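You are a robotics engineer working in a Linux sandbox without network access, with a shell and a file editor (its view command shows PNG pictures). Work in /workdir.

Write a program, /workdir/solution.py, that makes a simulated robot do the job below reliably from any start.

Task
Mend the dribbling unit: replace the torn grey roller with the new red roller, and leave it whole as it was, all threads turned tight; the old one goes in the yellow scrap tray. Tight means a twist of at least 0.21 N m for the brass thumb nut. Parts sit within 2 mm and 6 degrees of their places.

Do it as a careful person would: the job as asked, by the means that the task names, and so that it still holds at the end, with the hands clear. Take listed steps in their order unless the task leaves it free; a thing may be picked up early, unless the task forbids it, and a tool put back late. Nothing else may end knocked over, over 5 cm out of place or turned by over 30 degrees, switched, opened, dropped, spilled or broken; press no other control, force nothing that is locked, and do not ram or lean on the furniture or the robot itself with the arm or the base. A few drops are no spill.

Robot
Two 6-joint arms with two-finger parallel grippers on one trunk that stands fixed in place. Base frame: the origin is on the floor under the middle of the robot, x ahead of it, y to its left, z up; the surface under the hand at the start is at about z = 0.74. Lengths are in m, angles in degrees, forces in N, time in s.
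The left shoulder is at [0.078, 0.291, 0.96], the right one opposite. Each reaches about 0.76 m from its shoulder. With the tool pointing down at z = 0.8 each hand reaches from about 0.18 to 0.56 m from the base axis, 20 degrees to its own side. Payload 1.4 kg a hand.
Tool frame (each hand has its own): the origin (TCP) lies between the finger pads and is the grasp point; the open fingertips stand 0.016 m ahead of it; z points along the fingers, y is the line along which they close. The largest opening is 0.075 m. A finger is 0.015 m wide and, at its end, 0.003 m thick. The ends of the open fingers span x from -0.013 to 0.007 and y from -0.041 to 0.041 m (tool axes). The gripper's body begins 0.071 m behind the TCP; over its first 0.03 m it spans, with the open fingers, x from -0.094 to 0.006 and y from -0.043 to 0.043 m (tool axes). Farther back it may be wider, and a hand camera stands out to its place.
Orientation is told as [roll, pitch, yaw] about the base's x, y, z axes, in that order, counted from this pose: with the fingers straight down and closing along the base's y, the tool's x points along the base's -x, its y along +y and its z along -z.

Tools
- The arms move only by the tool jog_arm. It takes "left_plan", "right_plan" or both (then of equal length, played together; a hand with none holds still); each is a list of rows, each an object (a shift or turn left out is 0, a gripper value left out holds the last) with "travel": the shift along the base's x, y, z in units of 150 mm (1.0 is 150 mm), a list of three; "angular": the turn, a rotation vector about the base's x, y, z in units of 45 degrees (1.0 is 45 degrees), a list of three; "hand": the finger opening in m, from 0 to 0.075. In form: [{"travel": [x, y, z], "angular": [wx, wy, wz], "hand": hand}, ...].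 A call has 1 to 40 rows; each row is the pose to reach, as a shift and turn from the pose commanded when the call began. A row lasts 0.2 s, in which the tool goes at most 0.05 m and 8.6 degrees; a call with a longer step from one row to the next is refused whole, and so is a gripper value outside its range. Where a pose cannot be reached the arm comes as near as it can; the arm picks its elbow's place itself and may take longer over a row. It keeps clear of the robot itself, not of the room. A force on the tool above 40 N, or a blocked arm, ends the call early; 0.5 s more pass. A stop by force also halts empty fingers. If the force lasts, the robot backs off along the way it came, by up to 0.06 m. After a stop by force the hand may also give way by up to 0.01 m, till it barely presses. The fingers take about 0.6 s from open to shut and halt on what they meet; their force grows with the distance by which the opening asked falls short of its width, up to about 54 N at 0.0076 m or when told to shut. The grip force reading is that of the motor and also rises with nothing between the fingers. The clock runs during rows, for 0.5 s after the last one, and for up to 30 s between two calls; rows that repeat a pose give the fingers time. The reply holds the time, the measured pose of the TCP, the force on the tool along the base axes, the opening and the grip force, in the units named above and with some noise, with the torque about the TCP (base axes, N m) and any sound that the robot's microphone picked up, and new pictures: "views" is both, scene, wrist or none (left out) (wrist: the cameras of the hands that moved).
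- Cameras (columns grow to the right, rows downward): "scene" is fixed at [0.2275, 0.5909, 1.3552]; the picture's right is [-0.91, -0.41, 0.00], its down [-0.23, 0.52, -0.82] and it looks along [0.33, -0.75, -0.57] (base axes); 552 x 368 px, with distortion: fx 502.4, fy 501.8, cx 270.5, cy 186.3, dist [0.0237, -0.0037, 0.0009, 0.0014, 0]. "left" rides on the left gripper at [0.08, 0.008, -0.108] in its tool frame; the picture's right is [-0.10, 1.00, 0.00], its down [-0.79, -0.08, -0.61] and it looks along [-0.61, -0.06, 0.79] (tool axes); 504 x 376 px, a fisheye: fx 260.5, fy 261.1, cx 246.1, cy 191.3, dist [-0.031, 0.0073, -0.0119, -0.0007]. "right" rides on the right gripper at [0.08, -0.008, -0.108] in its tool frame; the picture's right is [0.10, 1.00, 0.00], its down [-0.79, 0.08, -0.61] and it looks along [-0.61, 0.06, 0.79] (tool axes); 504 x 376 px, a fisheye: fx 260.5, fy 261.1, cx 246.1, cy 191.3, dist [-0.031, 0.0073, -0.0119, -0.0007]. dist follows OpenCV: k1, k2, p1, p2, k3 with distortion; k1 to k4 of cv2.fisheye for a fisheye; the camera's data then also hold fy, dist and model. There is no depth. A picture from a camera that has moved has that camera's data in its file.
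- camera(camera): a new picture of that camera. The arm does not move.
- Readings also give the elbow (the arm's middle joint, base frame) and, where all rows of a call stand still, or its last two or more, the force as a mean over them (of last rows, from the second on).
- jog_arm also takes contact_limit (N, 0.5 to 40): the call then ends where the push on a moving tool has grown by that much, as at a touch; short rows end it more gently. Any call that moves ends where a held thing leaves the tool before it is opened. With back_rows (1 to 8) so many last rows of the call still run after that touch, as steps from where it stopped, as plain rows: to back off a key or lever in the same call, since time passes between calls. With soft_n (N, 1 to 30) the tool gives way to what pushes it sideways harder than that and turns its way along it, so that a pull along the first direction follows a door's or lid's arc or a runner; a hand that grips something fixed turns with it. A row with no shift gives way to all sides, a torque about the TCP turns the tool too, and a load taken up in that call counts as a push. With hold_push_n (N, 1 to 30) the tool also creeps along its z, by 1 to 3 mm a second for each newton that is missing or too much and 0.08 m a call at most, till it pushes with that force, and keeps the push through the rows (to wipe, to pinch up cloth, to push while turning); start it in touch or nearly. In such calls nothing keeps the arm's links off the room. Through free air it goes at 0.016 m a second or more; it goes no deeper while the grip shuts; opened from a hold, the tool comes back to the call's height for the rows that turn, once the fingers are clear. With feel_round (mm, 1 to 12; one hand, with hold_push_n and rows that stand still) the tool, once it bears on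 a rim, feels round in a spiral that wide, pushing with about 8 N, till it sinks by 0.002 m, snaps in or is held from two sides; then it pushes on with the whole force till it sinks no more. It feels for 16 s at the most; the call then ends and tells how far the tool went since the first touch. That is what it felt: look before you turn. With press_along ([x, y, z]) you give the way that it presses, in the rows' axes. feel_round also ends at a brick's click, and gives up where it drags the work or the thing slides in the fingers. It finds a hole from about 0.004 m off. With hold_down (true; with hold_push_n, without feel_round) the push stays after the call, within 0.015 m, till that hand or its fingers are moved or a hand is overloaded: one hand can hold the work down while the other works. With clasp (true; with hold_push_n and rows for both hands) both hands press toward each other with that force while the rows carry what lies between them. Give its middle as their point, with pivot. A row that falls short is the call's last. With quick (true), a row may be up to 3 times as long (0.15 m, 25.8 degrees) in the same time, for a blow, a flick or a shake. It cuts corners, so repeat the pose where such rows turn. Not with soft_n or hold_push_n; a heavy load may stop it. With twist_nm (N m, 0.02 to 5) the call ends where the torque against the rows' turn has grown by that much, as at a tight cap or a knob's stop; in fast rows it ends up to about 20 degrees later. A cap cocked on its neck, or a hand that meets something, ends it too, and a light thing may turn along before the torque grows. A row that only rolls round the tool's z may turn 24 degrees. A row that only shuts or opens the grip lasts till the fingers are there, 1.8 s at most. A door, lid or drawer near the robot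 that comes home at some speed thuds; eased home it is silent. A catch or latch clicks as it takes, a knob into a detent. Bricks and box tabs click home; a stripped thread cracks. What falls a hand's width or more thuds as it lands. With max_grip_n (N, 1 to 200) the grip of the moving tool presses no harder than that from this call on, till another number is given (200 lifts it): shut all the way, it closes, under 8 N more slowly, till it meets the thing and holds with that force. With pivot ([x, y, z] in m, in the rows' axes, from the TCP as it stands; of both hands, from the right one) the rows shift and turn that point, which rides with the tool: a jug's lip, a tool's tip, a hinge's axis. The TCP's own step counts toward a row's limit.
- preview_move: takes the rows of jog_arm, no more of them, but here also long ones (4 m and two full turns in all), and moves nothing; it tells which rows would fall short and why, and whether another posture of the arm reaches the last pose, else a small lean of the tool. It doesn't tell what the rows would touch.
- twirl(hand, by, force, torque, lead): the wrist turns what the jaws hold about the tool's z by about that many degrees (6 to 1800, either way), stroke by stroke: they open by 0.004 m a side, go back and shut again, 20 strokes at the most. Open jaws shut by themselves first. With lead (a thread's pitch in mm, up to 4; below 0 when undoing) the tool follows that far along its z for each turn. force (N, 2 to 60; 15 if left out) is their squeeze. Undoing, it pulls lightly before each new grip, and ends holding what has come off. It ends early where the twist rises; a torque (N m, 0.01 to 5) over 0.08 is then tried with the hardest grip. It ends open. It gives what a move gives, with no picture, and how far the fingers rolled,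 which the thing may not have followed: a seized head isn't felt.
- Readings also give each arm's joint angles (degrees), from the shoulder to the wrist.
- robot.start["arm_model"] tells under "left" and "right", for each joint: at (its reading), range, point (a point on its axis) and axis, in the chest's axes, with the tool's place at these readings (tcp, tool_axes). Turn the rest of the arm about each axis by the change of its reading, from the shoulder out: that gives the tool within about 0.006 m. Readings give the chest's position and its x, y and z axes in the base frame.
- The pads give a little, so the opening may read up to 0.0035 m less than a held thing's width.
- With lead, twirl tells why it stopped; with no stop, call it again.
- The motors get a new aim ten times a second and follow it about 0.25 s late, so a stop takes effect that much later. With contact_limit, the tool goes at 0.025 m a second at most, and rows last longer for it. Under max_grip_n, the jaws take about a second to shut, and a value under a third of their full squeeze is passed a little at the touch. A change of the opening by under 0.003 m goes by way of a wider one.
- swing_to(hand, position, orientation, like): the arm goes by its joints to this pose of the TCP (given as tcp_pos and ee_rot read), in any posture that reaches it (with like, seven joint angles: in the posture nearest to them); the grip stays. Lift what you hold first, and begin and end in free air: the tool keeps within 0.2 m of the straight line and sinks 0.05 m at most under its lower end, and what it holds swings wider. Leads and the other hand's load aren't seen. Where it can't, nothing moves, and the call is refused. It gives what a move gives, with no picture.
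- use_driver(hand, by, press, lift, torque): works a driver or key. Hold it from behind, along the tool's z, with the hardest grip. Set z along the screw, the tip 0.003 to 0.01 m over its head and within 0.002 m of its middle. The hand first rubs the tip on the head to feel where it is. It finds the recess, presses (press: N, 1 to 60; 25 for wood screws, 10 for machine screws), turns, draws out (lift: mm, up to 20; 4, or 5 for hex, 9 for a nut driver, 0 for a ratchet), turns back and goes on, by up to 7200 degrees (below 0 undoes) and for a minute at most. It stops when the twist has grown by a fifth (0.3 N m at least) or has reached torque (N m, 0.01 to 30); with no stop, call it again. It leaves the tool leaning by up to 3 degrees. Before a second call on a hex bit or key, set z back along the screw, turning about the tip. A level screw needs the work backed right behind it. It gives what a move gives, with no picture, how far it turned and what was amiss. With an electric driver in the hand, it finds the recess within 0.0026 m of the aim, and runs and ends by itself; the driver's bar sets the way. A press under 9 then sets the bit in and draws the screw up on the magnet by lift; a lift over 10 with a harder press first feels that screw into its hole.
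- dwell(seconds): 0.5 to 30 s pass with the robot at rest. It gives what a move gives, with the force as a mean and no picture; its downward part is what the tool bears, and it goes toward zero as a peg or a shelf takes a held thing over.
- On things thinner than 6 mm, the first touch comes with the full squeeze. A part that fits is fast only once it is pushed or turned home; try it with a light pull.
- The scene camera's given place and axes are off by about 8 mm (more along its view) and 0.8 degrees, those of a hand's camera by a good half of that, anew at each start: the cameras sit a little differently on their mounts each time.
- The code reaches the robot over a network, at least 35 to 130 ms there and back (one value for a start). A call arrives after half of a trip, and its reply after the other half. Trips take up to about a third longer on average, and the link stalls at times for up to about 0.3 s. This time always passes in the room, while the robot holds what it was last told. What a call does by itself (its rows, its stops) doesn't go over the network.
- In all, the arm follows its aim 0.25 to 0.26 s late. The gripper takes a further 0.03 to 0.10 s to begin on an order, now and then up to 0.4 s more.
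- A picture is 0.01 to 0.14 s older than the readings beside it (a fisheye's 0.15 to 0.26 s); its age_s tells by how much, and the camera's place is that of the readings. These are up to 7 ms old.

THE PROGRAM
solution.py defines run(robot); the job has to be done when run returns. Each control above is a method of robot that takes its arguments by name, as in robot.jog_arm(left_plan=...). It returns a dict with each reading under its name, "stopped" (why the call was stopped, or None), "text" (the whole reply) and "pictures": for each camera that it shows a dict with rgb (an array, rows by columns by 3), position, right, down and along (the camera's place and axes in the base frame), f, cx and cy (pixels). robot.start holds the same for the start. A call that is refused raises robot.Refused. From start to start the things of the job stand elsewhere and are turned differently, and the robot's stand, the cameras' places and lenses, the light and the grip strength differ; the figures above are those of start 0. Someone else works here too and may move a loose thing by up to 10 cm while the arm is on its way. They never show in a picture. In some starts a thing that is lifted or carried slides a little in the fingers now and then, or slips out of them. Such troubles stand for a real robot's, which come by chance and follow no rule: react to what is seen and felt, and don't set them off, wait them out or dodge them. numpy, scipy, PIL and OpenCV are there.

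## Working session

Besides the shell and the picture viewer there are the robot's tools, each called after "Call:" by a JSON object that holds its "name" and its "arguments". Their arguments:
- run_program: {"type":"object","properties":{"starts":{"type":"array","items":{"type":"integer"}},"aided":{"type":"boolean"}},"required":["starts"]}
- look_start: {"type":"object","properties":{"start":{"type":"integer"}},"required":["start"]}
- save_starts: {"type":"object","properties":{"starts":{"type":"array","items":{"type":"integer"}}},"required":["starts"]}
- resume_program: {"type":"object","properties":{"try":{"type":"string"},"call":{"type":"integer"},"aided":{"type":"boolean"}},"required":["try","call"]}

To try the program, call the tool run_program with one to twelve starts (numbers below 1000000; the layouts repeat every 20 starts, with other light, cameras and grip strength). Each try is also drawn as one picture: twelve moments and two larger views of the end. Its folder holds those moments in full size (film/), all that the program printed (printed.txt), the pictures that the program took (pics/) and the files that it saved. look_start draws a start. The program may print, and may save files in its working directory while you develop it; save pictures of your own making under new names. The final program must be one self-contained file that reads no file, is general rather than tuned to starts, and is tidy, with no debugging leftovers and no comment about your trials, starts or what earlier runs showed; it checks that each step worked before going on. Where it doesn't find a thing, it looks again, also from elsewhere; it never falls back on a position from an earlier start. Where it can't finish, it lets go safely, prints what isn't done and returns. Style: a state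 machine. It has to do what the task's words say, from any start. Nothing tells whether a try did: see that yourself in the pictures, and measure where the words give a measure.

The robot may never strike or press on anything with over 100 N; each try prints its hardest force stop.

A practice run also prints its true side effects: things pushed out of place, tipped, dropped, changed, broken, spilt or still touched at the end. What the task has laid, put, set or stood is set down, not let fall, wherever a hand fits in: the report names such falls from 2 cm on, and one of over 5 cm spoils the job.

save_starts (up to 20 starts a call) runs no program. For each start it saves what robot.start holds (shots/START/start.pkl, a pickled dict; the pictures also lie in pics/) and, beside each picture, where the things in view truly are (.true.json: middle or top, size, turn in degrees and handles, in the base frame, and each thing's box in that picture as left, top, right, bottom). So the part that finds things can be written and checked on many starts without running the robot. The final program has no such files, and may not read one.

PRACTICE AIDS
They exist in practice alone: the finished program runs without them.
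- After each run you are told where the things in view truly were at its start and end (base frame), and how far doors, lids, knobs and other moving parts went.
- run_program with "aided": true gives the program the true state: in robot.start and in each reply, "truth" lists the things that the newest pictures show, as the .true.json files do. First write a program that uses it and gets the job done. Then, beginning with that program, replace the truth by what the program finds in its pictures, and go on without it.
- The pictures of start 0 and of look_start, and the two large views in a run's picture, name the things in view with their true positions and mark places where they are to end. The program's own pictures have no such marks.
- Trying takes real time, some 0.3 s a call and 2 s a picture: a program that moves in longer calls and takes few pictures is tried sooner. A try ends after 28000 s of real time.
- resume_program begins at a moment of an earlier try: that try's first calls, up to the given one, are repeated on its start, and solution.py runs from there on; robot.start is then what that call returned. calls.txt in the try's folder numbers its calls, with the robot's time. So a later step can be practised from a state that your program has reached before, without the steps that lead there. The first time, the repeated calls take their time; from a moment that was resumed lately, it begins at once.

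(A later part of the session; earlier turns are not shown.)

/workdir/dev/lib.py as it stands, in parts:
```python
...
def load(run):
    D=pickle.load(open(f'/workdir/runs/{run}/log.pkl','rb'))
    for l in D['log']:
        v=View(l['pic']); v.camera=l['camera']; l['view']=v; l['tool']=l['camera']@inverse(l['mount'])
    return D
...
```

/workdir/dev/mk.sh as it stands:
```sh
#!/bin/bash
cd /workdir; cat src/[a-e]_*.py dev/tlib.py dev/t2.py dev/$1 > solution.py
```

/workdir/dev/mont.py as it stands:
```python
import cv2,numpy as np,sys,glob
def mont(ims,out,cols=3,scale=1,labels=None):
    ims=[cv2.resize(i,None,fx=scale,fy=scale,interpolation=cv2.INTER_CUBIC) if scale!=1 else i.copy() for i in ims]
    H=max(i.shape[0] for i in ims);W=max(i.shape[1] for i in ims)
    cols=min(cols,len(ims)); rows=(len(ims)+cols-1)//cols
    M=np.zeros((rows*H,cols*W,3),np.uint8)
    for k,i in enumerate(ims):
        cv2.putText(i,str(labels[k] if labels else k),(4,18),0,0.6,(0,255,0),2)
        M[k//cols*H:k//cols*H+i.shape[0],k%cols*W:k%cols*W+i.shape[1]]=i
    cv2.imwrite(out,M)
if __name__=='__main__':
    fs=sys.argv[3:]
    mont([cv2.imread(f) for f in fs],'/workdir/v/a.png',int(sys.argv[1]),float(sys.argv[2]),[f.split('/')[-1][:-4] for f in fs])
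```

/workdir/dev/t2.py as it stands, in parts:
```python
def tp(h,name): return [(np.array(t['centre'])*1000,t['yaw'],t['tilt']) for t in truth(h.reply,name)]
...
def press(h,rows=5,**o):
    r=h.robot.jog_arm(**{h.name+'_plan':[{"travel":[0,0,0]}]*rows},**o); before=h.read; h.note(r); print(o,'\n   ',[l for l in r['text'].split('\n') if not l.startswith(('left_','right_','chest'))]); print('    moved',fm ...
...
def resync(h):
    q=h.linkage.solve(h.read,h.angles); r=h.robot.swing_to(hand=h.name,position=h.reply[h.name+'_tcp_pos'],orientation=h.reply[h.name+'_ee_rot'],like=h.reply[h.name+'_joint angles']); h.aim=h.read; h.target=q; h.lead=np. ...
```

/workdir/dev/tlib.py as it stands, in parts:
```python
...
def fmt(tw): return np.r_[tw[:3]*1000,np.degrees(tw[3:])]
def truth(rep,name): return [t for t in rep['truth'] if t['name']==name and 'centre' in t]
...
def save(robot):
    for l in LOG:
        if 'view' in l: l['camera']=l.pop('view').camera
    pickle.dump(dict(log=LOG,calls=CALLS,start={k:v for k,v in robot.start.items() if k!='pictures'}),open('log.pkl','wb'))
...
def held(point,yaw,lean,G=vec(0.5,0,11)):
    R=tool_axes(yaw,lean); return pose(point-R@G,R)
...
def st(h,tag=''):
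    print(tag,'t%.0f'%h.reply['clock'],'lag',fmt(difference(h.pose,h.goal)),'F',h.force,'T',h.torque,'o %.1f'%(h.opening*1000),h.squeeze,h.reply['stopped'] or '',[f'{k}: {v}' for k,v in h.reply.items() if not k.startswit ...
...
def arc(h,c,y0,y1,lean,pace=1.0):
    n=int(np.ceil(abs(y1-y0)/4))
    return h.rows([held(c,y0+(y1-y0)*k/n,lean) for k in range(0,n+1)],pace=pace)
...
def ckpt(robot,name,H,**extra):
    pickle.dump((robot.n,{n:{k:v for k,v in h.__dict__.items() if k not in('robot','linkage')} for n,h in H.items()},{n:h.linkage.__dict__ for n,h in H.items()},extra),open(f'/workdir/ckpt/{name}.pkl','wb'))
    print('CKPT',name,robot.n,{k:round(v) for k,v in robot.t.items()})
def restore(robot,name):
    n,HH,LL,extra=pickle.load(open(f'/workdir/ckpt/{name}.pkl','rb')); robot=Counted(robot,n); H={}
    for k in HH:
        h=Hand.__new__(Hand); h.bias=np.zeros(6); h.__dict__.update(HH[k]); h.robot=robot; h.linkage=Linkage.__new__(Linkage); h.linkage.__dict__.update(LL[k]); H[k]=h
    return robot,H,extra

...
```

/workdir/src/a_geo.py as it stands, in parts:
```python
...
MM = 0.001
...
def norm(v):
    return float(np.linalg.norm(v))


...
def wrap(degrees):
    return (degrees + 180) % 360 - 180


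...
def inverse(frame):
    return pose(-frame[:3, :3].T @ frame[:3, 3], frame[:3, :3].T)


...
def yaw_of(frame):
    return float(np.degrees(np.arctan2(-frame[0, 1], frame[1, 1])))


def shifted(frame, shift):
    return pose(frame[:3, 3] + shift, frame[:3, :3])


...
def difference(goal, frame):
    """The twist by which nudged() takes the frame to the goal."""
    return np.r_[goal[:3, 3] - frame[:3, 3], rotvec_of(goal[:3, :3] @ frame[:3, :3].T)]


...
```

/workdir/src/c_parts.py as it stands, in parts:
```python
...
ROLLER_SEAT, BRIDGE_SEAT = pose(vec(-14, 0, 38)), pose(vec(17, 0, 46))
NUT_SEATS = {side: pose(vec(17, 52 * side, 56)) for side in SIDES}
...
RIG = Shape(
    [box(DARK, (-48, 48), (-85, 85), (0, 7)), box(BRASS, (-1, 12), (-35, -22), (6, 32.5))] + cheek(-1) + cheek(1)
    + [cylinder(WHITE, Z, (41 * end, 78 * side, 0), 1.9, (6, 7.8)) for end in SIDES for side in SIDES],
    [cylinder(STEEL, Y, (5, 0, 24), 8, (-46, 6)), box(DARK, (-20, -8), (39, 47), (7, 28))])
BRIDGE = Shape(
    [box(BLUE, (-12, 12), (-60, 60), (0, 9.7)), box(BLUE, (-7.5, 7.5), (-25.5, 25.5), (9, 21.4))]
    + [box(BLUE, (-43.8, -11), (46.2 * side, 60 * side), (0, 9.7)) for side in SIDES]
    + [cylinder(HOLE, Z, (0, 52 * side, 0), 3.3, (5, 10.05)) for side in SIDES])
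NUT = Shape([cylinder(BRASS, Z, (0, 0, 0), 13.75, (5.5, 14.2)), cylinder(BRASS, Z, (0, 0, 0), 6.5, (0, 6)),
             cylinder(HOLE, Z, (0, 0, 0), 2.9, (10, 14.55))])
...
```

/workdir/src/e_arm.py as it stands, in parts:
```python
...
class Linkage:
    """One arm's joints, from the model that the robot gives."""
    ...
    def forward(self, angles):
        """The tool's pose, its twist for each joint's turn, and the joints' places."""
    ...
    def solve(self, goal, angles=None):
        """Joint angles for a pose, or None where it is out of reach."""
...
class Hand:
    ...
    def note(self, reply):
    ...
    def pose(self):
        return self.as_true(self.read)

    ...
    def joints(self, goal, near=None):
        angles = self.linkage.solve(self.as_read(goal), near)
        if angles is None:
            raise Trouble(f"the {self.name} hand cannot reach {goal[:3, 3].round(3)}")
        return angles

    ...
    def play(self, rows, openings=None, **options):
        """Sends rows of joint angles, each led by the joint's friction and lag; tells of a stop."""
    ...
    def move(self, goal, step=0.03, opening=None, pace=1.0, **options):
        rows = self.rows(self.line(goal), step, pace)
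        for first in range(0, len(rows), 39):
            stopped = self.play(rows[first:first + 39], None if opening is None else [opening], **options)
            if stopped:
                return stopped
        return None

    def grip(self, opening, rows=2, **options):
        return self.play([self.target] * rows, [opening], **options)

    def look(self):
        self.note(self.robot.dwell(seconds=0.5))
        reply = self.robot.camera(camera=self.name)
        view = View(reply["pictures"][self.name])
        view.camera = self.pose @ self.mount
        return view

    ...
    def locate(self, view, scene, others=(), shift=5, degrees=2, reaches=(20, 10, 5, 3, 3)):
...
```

View /workdir/v/a.png

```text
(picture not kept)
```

```bash
cd /workdir && cat > dev/p15.py <<'EOF'
def near(h,c): return min(truth(h.reply,'brass thumb nut'),key=lambda t:norm(np.array(t['centre'])-c))
def extra(h): return [l for l in h.reply['text'].split('\n') if not l.startswith(('left_','right_','chest','clock','left joints'))]
def run(robot):
  robot,H,E=restore(robot,'nutover54')
  try:
    U=E['U']; rel=E['rel']; h=H['left']; h.note(robot.start); seat=U@NUT_SEATS[1]; S=[(RIG,U),(BRIDGE,U@BRIDGE_SEAT)]
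    print([(t['name'],t['centre'],t['yaw'],t['tilt']) for t in robot.start['truth'] if 'tilt' in t])
    press(h,8,hold_push_n=3,press_along=[0,0,-1]); print(tp(h,'brass thumb nut'),fmt(difference(h.pose@rel,seat)))
    if (h.pose@rel)[2,3]-seat[2,3]>0.011:
        press(h,5,hold_push_n=3,press_along=[0,0,-1],feel_round=3); print(tp(h,'brass thumb nut'),fmt(difference(h.pose@rel,seat)))
    resync(h); h.grip(0.0375); st(h,'opened'); print(tp(h,'brass thumb nut'))
    c=seat[:3,3]+Z*0.0155; lean=30; y0,y1=-75,35
    h.move(held(c+Z*0.02,0,lean),step=0.006); h.move(held(c+Z*0.02,y1,lean)); f=h.locate(h.look(),S+[(NUT,shifted(seat,Z*0.006))]); print(f.match,fmt(h.offset))
    h.move(held(c,y1,lean),step=0.006); st(h,'down')
    total=0; last=near(h,c)['yaw']
    for k in range(30):
        slow=total>5.3*360
        h.grip(0.018)
        if slow: break
        h.play(arc(h,c,y1,y0,lean,1.0),twist_nm=0.2); st(h,'turn%d'%k); T=near(h,c)
        step=-wrap(T['yaw']-last); total+=step; last=T['yaw']; print('     ',T['centre'],T['tilt'],'turns %.2f'%(total/360),step)
        if h.reply['stopped']: break
        c[2]=seat[2,3]+0.0155-min(total/360,6)*MM
        h.play([h.target]+arc(h,c,y0,y1,lean,1.0),[0.0375]); st(h,'back'); T=near(h,c)
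        step=-wrap(T['yaw']-last); total+=step; last=T['yaw']
        if step: print('      moved back',step)
    ckpt(robot,'nearly54',H,U=U,total=total)
  finally:
    save(robot)
EOF
dev/mk.sh p15.py
```

```text
(no output)
```

Call:
{"name": "resume_program", "arguments": {"try": "017_start7", "call": 289, "aided": true}}

```text
start 7: the program ran to its end; ended at 743 s after 64 calls; force stops 0; side effects: drib nut is still touched; picture: runs/018_start7/film.png
truly, at the start (base frame, m): new red roller middle [0.404, 0.235, 0.753], turned -74.0 degrees; blue clamp bridge middle [0.541, 0.1, 0.797], turned -90.0 degrees; brass thumb nut middle [0.557, 0.152, 0.803], turned -90.0 degrees; brass thumb nut middle [0.557, 0.048, 0.803], turned -90.0 degrees; torn grey roller middle [0.526, 0.1, 0.778], turned -90.0 degrees; yellow scrap tray top [0.55, -0.16, 0.744], turned -90.0 degrees; sponge middle [0.29, 0.32, 0.756]; yellow scrap tray middle [0.55, -0.16, 0.757], turned -90.0 degrees; orange ball middle [0.54, 0.45, 0.765], turned -90.0 degrees
truly, at the end (base frame, m): new red roller middle [0.526, 0.1, 0.778], turned -90.0 degrees; blue clamp bridge middle [0.542, 0.099, 0.797], turned -90.0 degrees; brass thumb nut middle [0.557, 0.152, 0.803], turned 96.0 degrees; brass thumb nut middle [0.429, 0.08, 0.747], turned -26.0 degrees; torn grey roller middle [0.347, 0.143, 0.753], turned -89.0 degrees; leaflet middle [0.799, 0.076, 0.873], turned -96.0 degrees; orange ball middle [0.54, 0.45, 0.765], turned -90.0 degrees; yellow scrap tray middle [0.55, -0.16, 0.757], turned -90.0 degrees; sponge middle [0.29, 0.32, 0.756]
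.15  -0.02  -0.03   0.46] F [ -5.70   2.70   0.00] T [ -0.06   0.00  -0.02] o 37.8 0.0  
turn10 t683 lag [  0.16  -1.20   1.50  -0.51  -0.11  -1.01] F [ -5.40   0.20   0.20] T [ -0.05  -0.05  -0.04] o 26.5 47.9  
      [0.557, 0.152, 0.806] 0 turns 3.39 112.0
back t687 lag [ -1.06   0.16   0.67   0.05   0.02   0.51] F [ -5.60   3.10   0.20] T [ -0.03   0.01   0.02] o 37.4 0.1  
turn11 t691 lag [ -0.94  -0.61   1.21  -0.36  -0.34  -0.75] F [  4.90  -0.20   5.90] T [  0.19   0.15  -0.02] o 26.6 47.1  
      [0.557, 0.152, 0.805] 0 turns 3.70 111.0
back t694 lag [ -1.13   0.78   0.05   0.02  -0.10   0.56] F [ -6.00   2.00   0.30] T [ -0.03   0.00  -0.02] o 37.4 0.0  
turn12 t699 lag [ -0.04   0.08   0.42  -0.16  -0.28  -0.95] F [ -7.50   1.70   0.30] T [  0.02  -0.23  -0.02] o 25.9 52.6  
      [0.557, 0.152, 0.805] 0 turns 4.01 114.0
back t702 lag [ -0.75   0.36   1.08  -0.02  -0.03   0.46] F [ -1.20   0.90   0.80] T [ -0.04  -0.02  -0.01] o 38.0 0.1  
turn13 t707 lag [ -0.04  -0.11   1.34  -0.19  -0.20  -0.80] F [ -1.60   0.10   3.40] T [  0.20   0.05  -0.08] o 25.6 53.6  
      [0.557, 0.152, 0.805] 0 turns 4.32 111.0
back t710 lag [ -2.41   1.01  -0.46   0.19   0.27   0.55] F [  2.00  -0.80   1.60] T [ -0.01   0.03   0.02] o 37.4 0.0  
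turn14 t714 lag [ -0.15   0.66  -0.37   0.25  -0.01  -0.04] F [ -7.40   1.00   0.60] T [ -0.03  -0.18   0.07] o 25.9 44.8  
      [0.557, 0.152, 0.804] 0 turns 4.62 109.0
back t718 lag [  0.38   0.30   0.66  -0.03   0.11   0.61] F [  0.40  -0.10   0.80] T [  0.00   0.03  -0.01] o 36.8 0.1  
turn15 t722 lag [  0.15   0.07   0.13   0.07  -0.05  -0.54] F [ -5.90   0.50   0.20] T [  0.06  -0.18  -0.02] o 26.0 43.8  
      [0.557, 0.152, 0.804] 0 turns 4.93 110.0
back t726 lag [ -1.40   0.33  -0.07   0.09   0.09   0.65] F [  1.20  -0.70   0.20] T [ -0.02   0.01   0.00] o 37.0 0.1  
turn16 t730 lag [  0.05  -0.03   0.94  -0.15  -0.03  -0.30] F [ -0.70   0.90   0.20] T [ -0.03   0.01   0.04] o 26.2 43.7  
      [0.557, 0.152, 0.804] 0 turns 5.24 110.0
back t733 lag [ -1.00   0.63   0.04   0.15   0.01   0.45] F [ -3.70   2.60   1.50] T [ -0.05   0.01  -0.02] o 37.5 0.0  
turn17 t738 lag [ -0.15  -0.33   0.75  -0.38  -0.25  -1.01] F [  1.00   1.10   4.90] T [  0.07   0.09  -0.04] o 26.5 44.1  
      [0.557, 0.152, 0.803] 0 turns 5.54 111.0
back t741 lag [ -0.69   0.93   0.14   0.21  -0.07   0.45] F [ -2.00   1.30   1.40] T [ -0.04   0.03  -0.01] o 37.5 0.0  
CKPT nearly54 353 {'jog_arm': 143, 'swing_to': 1, 'dwell': 1, 'camera': 2}
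```

```bash
cd /workdir; cat runs/018_start7/printed.txt | cut -c1-420
```

```text
[('new red roller', [0.526, 0.1, 0.778], -90.0, 0), ('blue clamp bridge', [0.542, 0.101, 0.797], -90.0, 0), ('brass thumb nut', [0.559, 0.152, 0.823], -66.0, 0), ('brass thumb nut', [0.429, 0.08, 0.747], -26.0, 0), ('torn grey roller', [0.347, 0.143, 0.753], -89.0, 5), ('leaflet', [0.799, 0.076, 0.873], -96.0, 0), ('orange ball', [0.54, 0.45, 0.765], -90.0, 0), ('yellow scrap tray', [0.55, -0.16, 0.757], -90.0, 0)]
{'hold_push_n': 3, 'press_along': [0, 0, -1]} 
    ['clock: 577.2', "left joints allow a turn about the tool's z of: [140.0, -100.0]"]
    moved [  0.50   0.70  -3.90   0.18  -0.20   0.20] read-aim [ -1.43   0.16  -2.90   0.11   0.11  -0.23] [ -3.10   0.80   1.40] [ -0.02   0.01   0.02]
[(array([559.00, 152.00, 819.00]), -66.0, 0), (array([429.00,  80.00, 747.00]), -26.0, 0)] [  1.00   0.65  16.27   0.28  -0.35   0.08]
{'hold_push_n': 3, 'press_along': [0, 0, -1], 'feel_round': 3} 
    ['clock: 591.5', "left joints allow a turn about the tool's z of: [140.0, -100.0]", 'the left tool went since the first touch: [-0.0028, 0.0002, -0.0104]', 'stopped in row 5 (left hand): it sank and bears again, or is held from two sides; the commanded pose is now the measured one']
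    moved [ -2.80   0.30 -10.30  -1.83  -1.77   0.08] read-aim [ -4.23   0.46 -13.20  -1.71  -1.66  -0.16] [ -1.90  -0.20   1.10] [  0.02   0.00   0.06]
[(array([557.00, 152.00, 809.00]), -68.0, 0), (array([429.00,  80.00, 747.00]), -26.0, 0)] [ -1.16   0.33   6.06  -1.59  -2.09   0.09]
    resync [  0.00  -0.80   0.20   0.00   0.00   0.00] None
opened t594 lag [ -0.30  -0.10   0.10  -0.08  -0.00  -0.05] F [  2.40  -0.60  -0.50] T [  0.03   0.02   0.01] o 37.2 0.0  
[(array([557.00, 152.00, 809.00]), -68.0, 0), (array([429.00,  80.00, 747.00]), -26.0, 0)]
0.5652793709838607 [ -1.91  -1.27   2.94   1.05  -1.18  -0.51]
down t600 lag [ -0.21   1.09  -1.14   0.05  -0.26   0.52] F [ -2.80   1.50   1.10] T [  0.01   0.04   0.03] o 37.2 0.0  
turn0 t605 lag [  0.46   0.60  -0.57   0.19  -0.11  -0.09] F [ -1.70   0.00  -1.20] T [  0.01   0.16   0.03] o 26.0 53.0  
      [0.557, 0.152, 0.809] 0 turns 0.31 112.0
back t608 lag [ -1.65   1.04   0.42   0.11   0.13   0.48] F [ -2.70   0.90   0.40] T [ -0.05   0.02   0.00] o 37.1 0.1  
turn1 t613 lag [ -0.33  -0.79   0.95  -0.30  -0.14  -0.85] F [  5.90   0.40   4.50] T [  0.17   0.19  -0.02] o 25.7 53.4  
      [0.557, 0.152, 0.808] 0 turns 0.62 111.0
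back t616 lag [ -1.82   0.78  -0.11   0.15   0.05   0.57] F [ -2.80   1.30   0.70] T [ -0.02  -0.01   0.00] o 37.8 0.0  
turn2 t621 lag [ -0.13   0.21   0.45  -0.30  -0.14  -1.05] F [  4.50  -0.50   2.90] T [  0.06   0.00  -0.03] o 26.1 44.0  
      [0.557, 0.152, 0.808] 0 turns 0.93 111.0
back t624 lag [ -0.81   0.39  -0.12   0.07   0.01   0.52] F [ -4.00   0.90   0.10] T [ -0.04   0.02  -0.04] o 37.8 0.2  
turn3 t628 lag [  0.26  -0.30   0.56  -0.22  -0.14  -0.15] F [ -1.90  -0.60   0.50] T [ -0.01   0.25   0.05] o 26.0 44.0  
      [0.557, 0.152, 0.808] 0 turns 1.23 110.0
back t632 lag [ -0.63   0.87   1.02   0.08  -0.00   0.62] F [ -4.20   2.00   0.30] T [ -0.04  -0.01  -0.04] o 37.0 0.0  
turn4 t636 lag [  0.27  -0.10   1.17  -0.12  -0.11  -0.25] F [ -0.40   0.60   2.30] T [ -0.03   0.07   0.09] o 26.3 44.4  
      [0.557, 0.152, 0.807] 0 turns 1.54 110.0
back t640 lag [ -2.38   1.13  -0.85   0.29   0.30   0.51] F [  2.00   0.60   0.60] T [ -0.03   0.02  -0.02] o 37.3 0.1  
turn5 t644 lag [ -0.35   0.68  -1.04   0.38  -0.06  -0.08] F [ -2.90  -0.50  -1.40] T [ -0.08   0.05   0.07] o 26.7 44.2  
      [0.557, 0.152, 0.807] 0 turns 1.84 110.0
back t647 lag [ -0.89   0.12  -0.14   0.08   0.15   0.37] F [  0.60  -0.10   0.40] T [ -0.02   0.00   0.01] o 37.4 0.1  
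turn6 t651 lag [  0.16   0.39   0.27   0.11  -0.22  -0.04] F [ -1.40   0.40   0.70] T [  0.04   0.11   0.06] o 26.6 48.7  
      [0.557, 0.152, 0.807] 0 turns 2.15 110.0
back t655 lag [ -0.59  -0.09   0.88   0.20  -0.02   0.57] F [ -4.60   2.30   0.20] T [  0.00   0.01   0.00] o 37.8 0.0  
      moved back 1.0
turn7 t659 lag [  0.17  -0.70   1.38  -0.47  -0.28  -0.81] F [  4.20   0.30   4.70] T [  0.08   0.12  -0.06] o 26.7 49.4  
      [0.557, 0.152, 0.806] 0 turns 2.46 111.0
back t662 lag [ -0.97   0.24   0.36   0.12   0.07   0.66] F [ -2.20   1.30  -0.20] T [ -0.04   0.02  -0.04] o 37.9 0.0  
turn8 t667 lag [ -0.04  -0.31   0.69  -0.30  -0.15  -0.75] F [  0.80  -0.40   2.80] T [  0.08   0.14  -0.04] o 26.6 48.7  
      [0.557, 0.152, 0.806] 0 turns 2.77 111.0
back t670 lag [ -0.96   0.45   0.05   0.11  -0.06   0.51] F [ -4.60   2.70   1.40] T [ -0.01   0.00  -0.02] o 37.8 0.0  
turn9 t675 lag [  0.06  -0.11   0.69  -0.30  -0.15  -0.75] F [ -5.90   0.70  -0.40] T [  0.01   0.04  -0.01] o 26.6 48.5  
      [0.557, 0.152, 0.806] 0 turns 3.08 111.0
back t679 lag [ -0.65   0.16   0.15  -0.02  -0.03   0.46] F [ -5.70   2.70   0.00] T [ -0.06   0.00  -0.02] o 37.8 0.0  
turn10 t683 lag [  0.16  -1.20   1.50  -0.51  -0.11  -1.01] F [ -5.40   0.20   0.20] T [ -0.05  -0.05  -0.04] o 26.5 47.9  
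      [0.557, 0.152, 0.806] 0 turns 3.39 112.0
back t687 lag [ -1.06   0.16   0.67   0.05   0.02   0.51] F [ -5.60   3.10   0.20] T [ -0.03   0.01   0.02] o 37.4 0.1  
turn11 t691 lag [ -0.94  -0.61   1.21  -0.36  -0.34  -0.75] F [  4.90  -0.20   5.90] T [  0.19   0.15  -0.02] o 26.6 47.1  
      [0.557, 0.152, 0.805] 0 turns 3.70 111.0
back t694 lag [ -1.13   0.78   0.05   0.02  -0.10   0.56] F [ -6.00   2.00   0.30] T [ -0.03   0.00  -0.02] o 37.4 0.0  
turn12 t699 lag [ -0.04   0.08   0.42  -0.16  -0.28  -0.95] F [ -7.50   1.70   0.30] T [  0.02  -0.23  -0.02] o 25.9 52.6  
      [0.557, 0.152, 0.805] 0 turns 4.01 114.0
back t702 lag [ -0.75   0.36   1.08  -0.02  -0.03   0.46] F [ -1.20   0.90   0.80] T [ -0.04  -0.02  -0.01] o 38.0 0.1  
turn13 t707 lag [ -0.04  -0.11   1.34  -0.19  -0.20  -0.80] F [ -1.60   0.10   3.40] T [  0.20   0.05  -0.08] o 25.6 53.6  
      [0.557, 0.152, 0.805] 0 turns 4.32 111.0
back t710 lag [ -2.41   1.01  -0.46   0.19   0.27   0.55] F [  2.00  -0.80   1.60] T [ -0.01   0.03   0.02] o 37.4 0.0  
turn14 t714 lag [ -0.15   0.66  -0.37   0.25  -0.01  -0.04] F [ -7.40   1.00   0.60] T [ -0.03  -0.18   0.07] o 25.9 44.8  
      [0.557, 0.152, 0.804] 0 turns 4.62 109.0
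back t718 lag [  0.38   0.30   0.66  -0.03   0.11   0.61] F [  0.40  -0.10   0.80] T [  0.00   0.03  -0.01] o 36.8 0.1  
turn15 t722 lag [  0.15   0.07   0.13   0.07  -0.05  -0.54] F [ -5.90   0.50   0.20] T [  0.06  -0.18  -0.02] o 26.0 43.8  
      [0.557, 0.152, 0.804] 0 turns 4.93 110.0
back t726 lag [ -1.40   0.33  -0.07   0.09   0.09   0.65] F [  1.20  -0.70   0.20] T [ -0.02   0.01   0.00] o 37.0 0.1  
turn16 t730 lag [  0.05  -0.03   0.94  -0.15  -0.03  -0.30] F [ -0.70   0.90   0.20] T [ -0.03   0.01   0.04] o 26.2 43.7  
      [0.557, 0.152, 0.804] 0 turns 5.24 110.0
back t733 lag [ -1.00   0.63   0.04   0.15   0.01   0.45] F [ -3.70   2.60   1.50] T [ -0.05   0.01  -0.02] o 37.5 0.0  
turn17 t738 lag [ -0.15  -0.33   0.75  -0.38  -0.25  -1.01] F [  1.00   1.10   4.90] T [  0.07   0.09  -0.04] o 26.5 44.1  
      [0.557, 0.152, 0.803] 0 turns 5.54 111.0
back t741 lag [ -0.69   0.93   0.14   0.21  -0.07   0.45] F [ -2.00   1.30   1.40] T [ -0.04   0.03  -0.01] o 37.5 0.0  
CKPT nearly54 353 {'jog_arm': 143, 'swing_to': 1, 'dwell': 1, 'camera': 2}
```

```bash
cd /workdir && cat > dev/p16.py <<'EOF'
def near(h,c): return min(truth(h.reply,'brass thumb nut'),key=lambda t:norm(np.array(t['centre'])-c))
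def extra(h): return [l for l in h.reply['text'].split('\n') if not l.startswith(('left_','right_','chest','clock','left joints'))]
def run(robot):
  robot,H,E=restore(robot,'nearly54')
  try:
    U=E['U']; h=H['left']; h.note(robot.start); seat=U@NUT_SEATS[1]; total=E['total']
    c=seat[:3,3]+Z*0.0097; lean=30; y0,y1=-75,35; last=near(h,c)['yaw']; print(near(h,c))
    def rep(tag):
        nonlocal last,total
        T=near(h,c); step=-wrap(T['yaw']-last); total+=step; last=T['yaw']
        print(tag,'yaw %.1f goal %.1f nut %.0f'%(yaw_of(h.pose),yaw_of(h.goal),total),T['centre'][2],'lag',fmt(difference(h.pose,h.goal)),'F',h.force,'T',h.torque,'o %.1f'%(h.opening*1e3),h.squeeze,extra(h))
    for k in range(4):
        h.grip(0.018); rep('grip')
        h.play(arc(h,c,y1,y0,lean,1.0),twist_nm=0.2); rep('turn')
        if h.reply['stopped']: break
        h.play([h.target]+arc(h,c,y0,y1,lean,1.0),[0.0375])
    y=yaw_of(h.pose)
    h.grip(0.0375); rep('open'); h.play(arc(h,c,y,y1,lean,1.0),[0.0375]); rep('back'); h.grip(0.018); rep('grip')
    for k in range(36):
        h.play(arc(h,c,y1-2*k,y1-2*k-2,lean,1.0)+[h.joints(held(c,y1-2*k-2,lean),h.target)]*2); rep('step')
        if h.reply['stopped']: break
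  finally:
    save(robot)
EOF
dev/mk.sh p16.py
```

```text
(no output)
```

Call:
{"name": "resume_program", "arguments": {"try": "018_start7", "call": 353, "aided": true}}

```text
start 7: the program ran to its end; ended at 803 s after 44 calls; force stops 0; side effects: drib nut is still touched; picture: runs/019_start7/film.png
truly, at the start (base frame, m): new red roller middle [0.404, 0.235, 0.753], turned -74.0 degrees; blue clamp bridge middle [0.541, 0.1, 0.797], turned -90.0 degrees; brass thumb nut middle [0.557, 0.152, 0.803], turned -90.0 degrees; brass thumb nut middle [0.557, 0.048, 0.803], turned -90.0 degrees; torn grey roller middle [0.526, 0.1, 0.778], turned -90.0 degrees; yellow scrap tray top [0.55, -0.16, 0.744], turned -90.0 degrees; sponge middle [0.29, 0.32, 0.756]; yellow scrap tray middle [0.55, -0.16, 0.757], turned -90.0 degrees; orange ball middle [0.54, 0.45, 0.765], turned -90.0 degrees
truly, at the end (base frame, m): new red roller middle [0.526, 0.1, 0.778], turned -90.0 degrees; blue clamp bridge middle [0.542, 0.099, 0.797], turned -90.0 degrees; brass thumb nut middle [0.557, 0.152, 0.803], turned -122.0 degrees; brass thumb nut middle [0.429, 0.08, 0.747], turned -26.0 degrees; torn grey roller middle [0.347, 0.143, 0.753], turned -89.0 degrees; yellow scrap tray top [0.55, -0.16, 0.744], turned -90.0 degrees; leaflet middle [0.799, 0.076, 0.873], turned -96.0 degrees; orange ball middle [0.54, 0.45, 0.765], turned -90.0 degrees; sponge middle [0.29, 0.32, 0.756]; yellow scrap tray middle [0.55, -0.16, 0.757], turned -90.0 degrees
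-1.40] T [  0.07   0.00   0.59] o 25.7 53.7 []
step yaw 2.0 goal -7.0 nut 2197 0.803 lag [  3.38   0.07   1.06  -1.34  -0.24   9.05] F [ -1.30  -1.70  -2.70] T [  0.15  -0.06   0.60] o 25.7 54.0 []
step yaw 0.2 goal -9.0 nut 2199 0.803 lag [  3.35   0.27   1.15  -1.39   0.04   9.21] F [  1.60  -3.60  -2.40] T [  0.34   0.01   0.71] o 25.8 54.5 []
step yaw -1.5 goal -11.0 nut 2200 0.803 lag [  3.42   0.07   1.24  -1.45   0.03   9.45] F [ -3.70  -2.70  -4.10] T [  0.46  -0.05   0.77] o 25.8 54.2 []
step yaw -3.3 goal -13.0 nut 2202 0.803 lag [  3.29  -0.14   1.21  -1.52   0.02   9.69] F [  5.20  -5.30  -0.80] T [  0.40   0.07   0.84] o 25.8 53.8 []
step yaw -5.3 goal -15.0 nut 2203 0.803 lag [  3.25  -0.47   1.16  -1.69  -0.07   9.68] F [  4.20  -6.00  -0.80] T [  0.28   0.03   0.80] o 25.8 54.6 []
step yaw -7.2 goal -17.0 nut 2205 0.803 lag [  3.20  -0.80   1.11  -1.76   0.04   9.83] F [ -4.90  -1.20  -4.30] T [  0.14  -0.01   0.77] o 25.9 53.7 []
step yaw -9.1 goal -19.0 nut 2206 0.803 lag [  3.25  -1.05   1.15  -1.71   0.23   9.92] F [ -5.20  -2.40  -5.60] T [  0.15  -0.06   0.84] o 25.9 54.1 []
step yaw -10.8 goal -21.0 nut 2207 0.803 lag [  3.09  -1.09   1.29  -1.83   0.46  10.22] F [ -3.50  -1.80  -6.10] T [  0.14   0.04   0.84] o 26.1 54.3 []
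step yaw -12.4 goal -23.0 nut 2209 0.803 lag [  3.02  -1.24   1.13  -1.80   0.54  10.61] F [ -4.60  -3.30  -5.00] T [  0.32   0.02   0.94] o 26.1 54.0 []
step yaw -14.4 goal -25.0 nut 2210 0.803 lag [  2.64  -1.33   0.95  -1.89   0.79  10.60] F [  0.30  -3.70  -2.90] T [  0.27   0.02   0.92] o 26.1 54.1 []
step yaw -16.4 goal -27.0 nut 2211 0.803 lag [  2.25  -1.52   0.76  -1.89   1.01  10.54] F [ -4.10  -1.60  -3.60] T [  0.09   0.06   0.90] o 26.2 54.3 []
step yaw -18.5 goal -29.0 nut 2211 0.803 lag [  1.76  -1.40   0.69  -1.99   1.18  10.43] F [  3.30  -5.40   0.50] T [  0.35   0.13   1.01] o 26.3 53.7 []
step yaw -20.7 goal -31.0 nut 2212 0.803 lag [  1.56  -1.98   0.61  -1.72   1.30  10.32] F [ -4.30  -2.10  -0.30] T [  0.17  -0.06   0.86] o 26.7 54.2 []
step yaw -22.7 goal -33.0 nut 2213 0.803 lag [  1.47  -1.91   0.55  -1.61   1.26  10.26] F [ -4.80  -2.70   0.50] T [  0.24  -0.04   0.89] o 26.5 54.4 []
step yaw -25.4 goal -35.0 nut 2213 0.803 lag [  1.07  -1.64   0.38  -1.73   1.13   9.59] F [ -1.90  -3.70   0.00] T [  0.36  -0.16   0.80] o 26.6 54.0 []
step yaw -27.5 goal -37.0 nut 2214 0.803 lag [  0.78  -1.73   0.33  -1.55   1.39   9.49] F [  2.00  -4.30   0.80] T [  0.30  -0.02   0.76] o 26.6 54.1 []
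```

```bash
cd /workdir; cat runs/019_start7/printed.txt | cut -c1-420
```

```text
{'name': 'brass thumb nut', 'centre': [0.557, 0.152, 0.803], 'size': [0.028, 0.027, 0.014], 'yaw': 96.0, 'tilt': 0, 'foot_top_z': [0.796, 0.81]}
grip yaw 35.5 goal 35.0 nut 1996 0.803 lag [  0.20  -0.08   0.95  -0.05  -0.01   0.55] F [ -1.70   1.30   1.30] T [ -0.15  -0.02  -0.05] o 26.9 44.8 []
turn yaw -76.0 goal -75.0 nut 2107 0.803 lag [  0.05  -0.93   1.11  -0.38  -0.25  -1.01] F [ -5.30   1.30   1.30] T [ -0.05  -0.03  -0.06] o 26.9 43.9 []
grip yaw 35.4 goal 35.0 nut 2107 0.803 lag [ -0.10  -0.38   1.00  -0.13  -0.19   0.45] F [  1.10  -0.80   1.50] T [ -0.17   0.04  -0.05] o 26.8 49.4 []
turn yaw -39.9 goal -39.9 nut 2181 0.803 lag [  0.00  -0.00  -0.00  -0.00  -0.00   0.00] F [  2.80   0.30   2.10] T [ -0.12  -0.11  -0.36] o 26.8 48.4 ['stopped in row 8 (left hand): the torque grew by the amount asked; the commanded pose is now the measured one']
open yaw -34.1 goal -39.9 nut 2178 0.803 lag [  0.01   1.67  -0.48  -0.15   0.82   5.82] F [ -1.60  -0.30  -1.10] T [ -0.02   0.02  -0.04] o 37.8 0.0 []
back yaw 41.8 goal 35.0 nut 2178 0.803 lag [  0.73   2.99   0.08  -0.45   0.20   6.82] F [ -5.20   2.90   0.50] T [ -0.04   0.00  -0.01] o 37.8 0.1 []
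grip yaw 41.9 goal 35.0 nut 2178 0.803 lag [  2.33   1.90  -0.12  -0.79  -0.07   6.87] F [ -6.00   3.60   0.30] T [ -0.17  -0.13  -0.01] o 27.0 49.0 []
step yaw 40.4 goal 33.0 nut 2179 0.803 lag [  2.99   3.20   0.22  -0.83  -0.23   7.38] F [ -2.90   1.30  -1.20] T [  0.06  -0.15   0.22] o 27.0 48.8 []
step yaw 38.4 goal 31.0 nut 2181 0.803 lag [  2.92   2.88   0.58  -0.73  -0.41   7.44] F [  0.30  -0.20   0.10] T [  0.09  -0.14   0.27] o 27.0 49.0 []
step yaw 36.5 goal 29.0 nut 2183 0.803 lag [  3.04   3.05   0.45  -0.76  -0.43   7.49] F [  4.70  -3.00   2.00] T [  0.11  -0.02   0.32] o 27.0 48.7 []
step yaw 34.7 goal 27.0 nut 2185 0.803 lag [  2.96   2.82   0.42  -0.76  -0.32   7.70] F [  4.90  -3.40   1.80] T [  0.16   0.02   0.38] o 27.0 49.1 []
step yaw 32.7 goal 25.0 nut 2186 0.803 lag [  2.97   2.69   0.49  -0.86  -0.37   7.71] F [  4.60  -3.50   1.80] T [  0.20   0.06   0.43] o 27.0 48.9 []
step yaw 30.8 goal 23.0 nut 2188 0.803 lag [  2.99   2.48   0.44  -0.92  -0.50   7.81] F [  1.40  -2.80   2.20] T [  0.17   0.04   0.44] o 27.0 49.3 []
step yaw 28.9 goal 21.0 nut 2189 0.803 lag [  2.90   1.87   0.38  -1.00  -0.40   7.87] F [ -5.70   1.40  -3.30] T [  0.04  -0.08   0.40] o 27.1 49.5 []
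step yaw 27.0 goal 19.0 nut 2190 0.803 lag [  3.12   1.76   0.52  -1.16  -0.33   7.97] F [ -5.40   1.80  -2.90] T [  0.12  -0.03   0.49] o 27.1 49.4 []
step yaw 25.3 goal 17.0 nut 2191 0.803 lag [  3.13   2.06   0.56  -1.12  -0.27   8.27] F [ -4.00   0.80  -4.10] T [  0.29   0.13   0.53] o 27.0 48.8 []
step yaw 23.2 goal 15.0 nut 2191 0.803 lag [  2.93   1.75   0.70  -1.03  -0.29   8.17] F [  4.60  -3.80   0.00] T [  0.06   0.07   0.52] o 27.0 48.9 []
step yaw 20.9 goal 13.0 nut 2192 0.803 lag [  3.01   1.44   0.74  -1.20  -0.09   7.87] F [  1.70  -0.40  -1.70] T [  0.02   0.01   0.32] o 27.0 48.7 []
step yaw 18.9 goal 11.0 nut 2192 0.803 lag [  2.79   1.53   0.69  -1.06   0.01   7.92] F [  2.30  -2.50  -0.10] T [ -0.01   0.04   0.34] o 26.8 47.9 []
step yaw 16.5 goal 9.0 nut 2192 0.803 lag [  2.55   1.41   0.76  -1.11  -0.15   7.52] F [ -0.50  -0.90  -0.30] T [  0.04   0.12   0.31] o 26.3 47.8 []
step yaw 14.2 goal 7.0 nut 2193 0.803 lag [  2.60   1.19   0.83  -0.80   0.09   7.17] F [  2.00  -2.20   0.30] T [ -0.01  -0.02   0.28] o 26.3 46.8 []
step yaw 11.9 goal 5.0 nut 2193 0.803 lag [  2.95   1.16   1.01  -0.99   0.11   6.92] F [  4.90  -2.30   0.30] T [  0.07   0.05   0.18] o 26.2 44.9 []
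step yaw 10.0 goal 3.0 nut 2193 0.803 lag [  3.31   0.95   0.96  -1.00  -0.03   6.96] F [ -1.60   0.10  -2.50] T [  0.02  -0.05   0.21] o 26.2 43.8 []
step yaw 8.5 goal 1.0 nut 2193 0.803 lag [  3.49   1.06   1.10  -0.96   0.02   7.46] F [  4.80  -3.10   1.60] T [  0.17   0.04   0.32] o 26.1 42.8 []
step yaw 6.6 goal -1.0 nut 2193 0.803 lag [  3.56   0.75   1.03  -1.23  -0.34   7.65] F [  5.20  -2.00   0.60] T [  0.13   0.11   0.39] o 25.7 54.0 []
step yaw 5.7 goal -3.0 nut 2194 0.803 lag [  3.44   0.37   1.04  -1.22  -0.39   8.75] F [  0.50  -0.70  -1.00] T [ -0.01   0.00   0.49] o 25.7 53.6 []
step yaw 3.9 goal -5.0 nut 2195 0.803 lag [  3.41   0.27   1.05  -1.28  -0.32   8.90] F [  0.80  -1.20  -1.40] T [  0.07   0.00   0.59] o 25.7 53.7 []
step yaw 2.0 goal -7.0 nut 2197 0.803 lag [  3.38   0.07   1.06  -1.34  -0.24   9.05] F [ -1.30  -1.70  -2.70] T [  0.15  -0.06   0.60] o 25.7 54.0 []
step yaw 0.2 goal -9.0 nut 2199 0.803 lag [  3.35   0.27   1.15  -1.39   0.04   9.21] F [  1.60  -3.60  -2.40] T [  0.34   0.01   0.71] o 25.8 54.5 []
step yaw -1.5 goal -11.0 nut 2200 0.803 lag [  3.42   0.07   1.24  -1.45   0.03   9.45] F [ -3.70  -2.70  -4.10] T [  0.46  -0.05   0.77] o 25.8 54.2 []
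step yaw -3.3 goal -13.0 nut 2202 0.803 lag [  3.29  -0.14   1.21  -1.52   0.02   9.69] F [  5.20  -5.30  -0.80] T [  0.40   0.07   0.84] o 25.8 53.8 []
step yaw -5.3 goal -15.0 nut 2203 0.803 lag [  3.25  -0.47   1.16  -1.69  -0.07   9.68] F [  4.20  -6.00  -0.80] T [  0.28   0.03   0.80] o 25.8 54.6 []
step yaw -7.2 goal -17.0 nut 2205 0.803 lag [  3.20  -0.80   1.11  -1.76   0.04   9.83] F [ -4.90  -1.20  -4.30] T [  0.14  -0.01   0.77] o 25.9 53.7 []
step yaw -9.1 goal -19.0 nut 2206 0.803 lag [  3.25  -1.05   1.15  -1.71   0.23   9.92] F [ -5.20  -2.40  -5.60] T [  0.15  -0.06   0.84] o 25.9 54.1 []
step yaw -10.8 goal -21.0 nut 2207 0.803 lag [  3.09  -1.09   1.29  -1.83   0.46  10.22] F [ -3.50  -1.80  -6.10] T [  0.14   0.04   0.84] o 26.1 54.3 []
step yaw -12.4 goal -23.0 nut 2209 0.803 lag [  3.02  -1.24   1.13  -1.80   0.54  10.61] F [ -4.60  -3.30  -5.00] T [  0.32   0.02   0.94] o 26.1 54.0 []
step yaw -14.4 goal -25.0 nut 2210 0.803 lag [  2.64  -1.33   0.95  -1.89   0.79  10.60] F [  0.30  -3.70  -2.90] T [  0.27   0.02   0.92] o 26.1 54.1 []
step yaw -16.4 goal -27.0 nut 2211 0.803 lag [  2.25  -1.52   0.76  -1.89   1.01  10.54] F [ -4.10  -1.60  -3.60] T [  0.09   0.06   0.90] o 26.2 54.3 []
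step yaw -18.5 goal -29.0 nut 2211 0.803 lag [  1.76  -1.40   0.69  -1.99   1.18  10.43] F [  3.30  -5.40   0.50] T [  0.35   0.13   1.01] o 26.3 53.7 []
step yaw -20.7 goal -31.0 nut 2212 0.803 lag [  1.56  -1.98   0.61  -1.72   1.30  10.32] F [ -4.30  -2.10  -0.30] T [  0.17  -0.06   0.86] o 26.7 54.2 []
step yaw -22.7 goal -33.0 nut 2213 0.803 lag [  1.47  -1.91   0.55  -1.61   1.26  10.26] F [ -4.80  -2.70   0.50] T [  0.24  -0.04   0.89] o 26.5 54.4 []
step yaw -25.4 goal -35.0 nut 2213 0.803 lag [  1.07  -1.64   0.38  -1.73   1.13   9.59] F [ -1.90  -3.70   0.00] T [  0.36  -0.16   0.80] o 26.6 54.0 []
step yaw -27.5 goal -37.0 nut 2214 0.803 lag [  0.78  -1.73   0.33  -1.55   1.39   9.49] F [  2.00  -4.30   0.80] T [  0.30  -0.02   0.76] o 26.6 54.1 []
```

```bash
cd /workdir/dev && ls ../runs/*/log.pkl && cat > q13.py <<'EOF'
from lib import *
np.set_printoptions(formatter={'float':lambda x:'%6.2f'%x})
def fmt(tw): return np.r_[tw[:3]*1000,np.degrees(tw[3:])]
for run,U in (('014_start7',pose([0.54,0.10,0.74])),('006_start2',pose([0.49,0.05,0.74])),('006_start6',pose([0.49,-0.05,0.74])),('006_start7',pose([0.54,0.10,0.74]))):
    D=pickle.load(open(f'../runs/{run}/log.pkl','rb')); st=D['start']
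    for hand in ('left','right'):
        K=Linkage(st['arm_model'][hand],pose(st['chest position'],np.array(st['chest axes']).T))
        S=[]
        for i,l in enumerate(D['log']):
            if l['hand']!=hand or l['tag'] in('cal','put','nut in hand','bridge in hand','roller in hand','roller gripped','bridge gripped'): continue
            tool=l['camera']@inverse(l['mount']); e=difference(tool,l['read'])
            if norm(e)<1e-6: continue
            q=K.solve(l['read'],l['angles']); S.append((l['read'],e,K.forward(q)[1],q))
        if len(S)<4: continue
        print(run,hand,len(S))
        W=np.array([1,1,1,.2,.2,.2])/0.001
        def idw(fr,data):
            g=np.array([norm(difference(fr,o)*[1,1,1,.1,.1,.1]) for o,_ in data]); w=(g+0.015)**-4; return w@np.array([e for _,e in data])/w.sum()
        E1=[];E2=[]
        for k,(fr,e,J,q) in enumerate(S):
            rest=[s for s in S if norm(difference(fr,s[0])*[1,1,1,.1,.1,.1])>0.06]
            if not rest: continue
            A=np.vstack([s[2]*W[:,None] for s in rest]); b=np.hstack([s[1]*W for s in rest])
            d=np.linalg.solve(A.T@A+np.eye(6)/np.radians(1.5)**2,A.T@b)
            E1.append(e-idw(fr,[(s[0],s[1]) for s in rest])); E2.append(e-J@d-idw(fr,[(s[0],s[1]-s[2]@d) for s in rest]))
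        print(' offsets',np.degrees(d)); print(' raw  ',fmt(np.std([s[1] for s in S],0))); print(' idw  ',fmt(np.sqrt(np.mean(np.square(E1),0))),fmt(np.abs(E1).max(0))); print(' joint',fmt(np.sqrt(np.mean(np.square(E2),0))),fmt(np.abs(E2).max(0)))
EOF
python3 q13.py; python3 - <<'EOF'
import pickle,numpy as np
s=pickle.load(open('/workdir/shots/0/start.pkl','rb'))
np.set_printoptions(precision=4,suppress=True)
for k,v in s['arm_model']['left'].items(): print(k,v)
EOF
```

```text
../runs/003_start2/log.pkl
../runs/005_start2/log.pkl
../runs/006_start2/log.pkl
../runs/006_start6/log.pkl
../runs/006_start7/log.pkl
../runs/007_start2/log.pkl
../runs/008_start2/log.pkl
../runs/009_start2/log.pkl
../runs/010_start2/log.pkl
../runs/012_start2/log.pkl
../runs/012_start7/log.pkl
../runs/014_start2/log.pkl
../runs/014_start7/log.pkl
../runs/015_start7/log.pkl
../runs/016_start7/log.pkl
../runs/017_start7/log.pkl
../runs/018_start7/log.pkl
../runs/019_start7/log.pkl
014_start7 left 17
 offsets [  0.53  -1.02   1.66  -1.36   1.13  -0.59]
 raw   [  1.06   1.58   1.04   0.29   0.24   0.18]
 idw   [  1.18   1.79   1.09   0.23   0.27   0.18] [  3.09   5.72   2.75   0.47   0.57   0.48]
 joint [  0.92   1.98   1.17   0.25   0.25   0.23] [  1.80   6.25   2.33   0.57   0.62   0.76]
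006_start2 left 24
 offsets [ -0.29   0.08  -0.18   0.86   0.32   2.18]
 raw   [  1.29   1.05   0.86   0.45   0.64   0.27]
 idw   [  1.24   1.15   0.96   0.43   0.59   0.29] [  3.14   2.56   1.75   0.94   1.05   0.80]
 joint [  1.12   0.95   0.88   0.23   0.36   0.25] [  2.83   1.79   1.58   0.51   1.42   0.66]
006_start2 right 24
 offsets [ -0.46   2.45  -3.67   4.45   1.84   0.20]
 raw   [  1.37   1.27   1.48   0.19   0.40   0.26]
 idw   [  1.46   1.44   1.53   0.21   0.36   0.31] [  2.80   2.88   3.75   0.56   0.99   0.56]
 joint [  1.56   2.31   1.25   0.17   0.22   0.21] [  4.63   4.60   2.95   0.39   0.66   0.55]
006_start6 left 24
 offsets [  0.83  -0.52   0.87  -1.51   1.13  -4.40]
 raw   [  1.44   1.15   0.71   0.63   1.43   0.28]
 idw   [  1.35   1.05   0.81   0.57   1.26   0.29] [  3.56   2.43   1.67   1.18   3.04   0.57]
 joint [  0.84   0.91   1.10   0.23   0.64   0.20] [  1.94   1.54   2.66   0.47   2.17   0.46]
006_start6 right 24
 offsets [  0.43  -0.48   0.72  -0.78   1.06   0.15]
 raw   [  0.74   0.83   0.56   0.23   0.30   0.21]
 idw   [  0.78   0.82   0.59   0.24   0.32   0.21] [  1.43   1.44   1.27   0.53   1.23   0.42]
 joint [  0.74   0.79   0.60   0.27   0.35   0.16] [  1.45   1.75   1.24   0.50   1.26   0.34]
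006_start7 left 24
 offsets [  0.56  -0.40   0.25  -0.09   1.30  -0.56]
 raw   [  1.05   0.97   0.65   0.34   0.52   0.25]
 idw   [  1.19   1.04   0.66   0.30   0.55   0.25] [  3.00   2.17   1.34   0.62   1.97   0.55]
 joint [  1.07   1.11   0.83   0.32   0.51   0.27] [  3.10   2.29   1.46   0.67   1.84   0.58]
at [27.5, 10.6, 0.0, 81.55, 87.27, 90.19, 27.06]
range [[-148.0, 173.0], [-88.0, 118.0], [0.0, 0.0], [2.0, 175.0], [-88.0, 88.0], [2.0, 178.0], [-118.0, 118.0]]
point [[0.06, 0.3, -0.0409], [0.0777, 0.2907, 0.0], [0.0777, 0.2907, 0.0], [0.1208, 0.2683, 0.2595], [0.34, 0.1543, 0.3103], [0.3757, 0.1357, 0.2367], [0.341, 0.1539, 0.201]]
axis [[0.0, 0.0, -1.0], [0.4617, 0.887, 0.0], [0.0, 0.0, 0.0], [0.4617, 0.887, 0.0], [0.4617, 0.887, 0.0], [0.887, -0.4617, 0.0102], [-0.0106, 0.0017, 0.9999]]
slides [False, False, False, False, False, False, False]
tcp [0.2984, 0.154, 0.0695]
tool_axes [[-0.9999, 0.0075, -0.0106], [0.0075, 1.0, -0.0016], [0.0106, -0.0017, -0.9999]]
```

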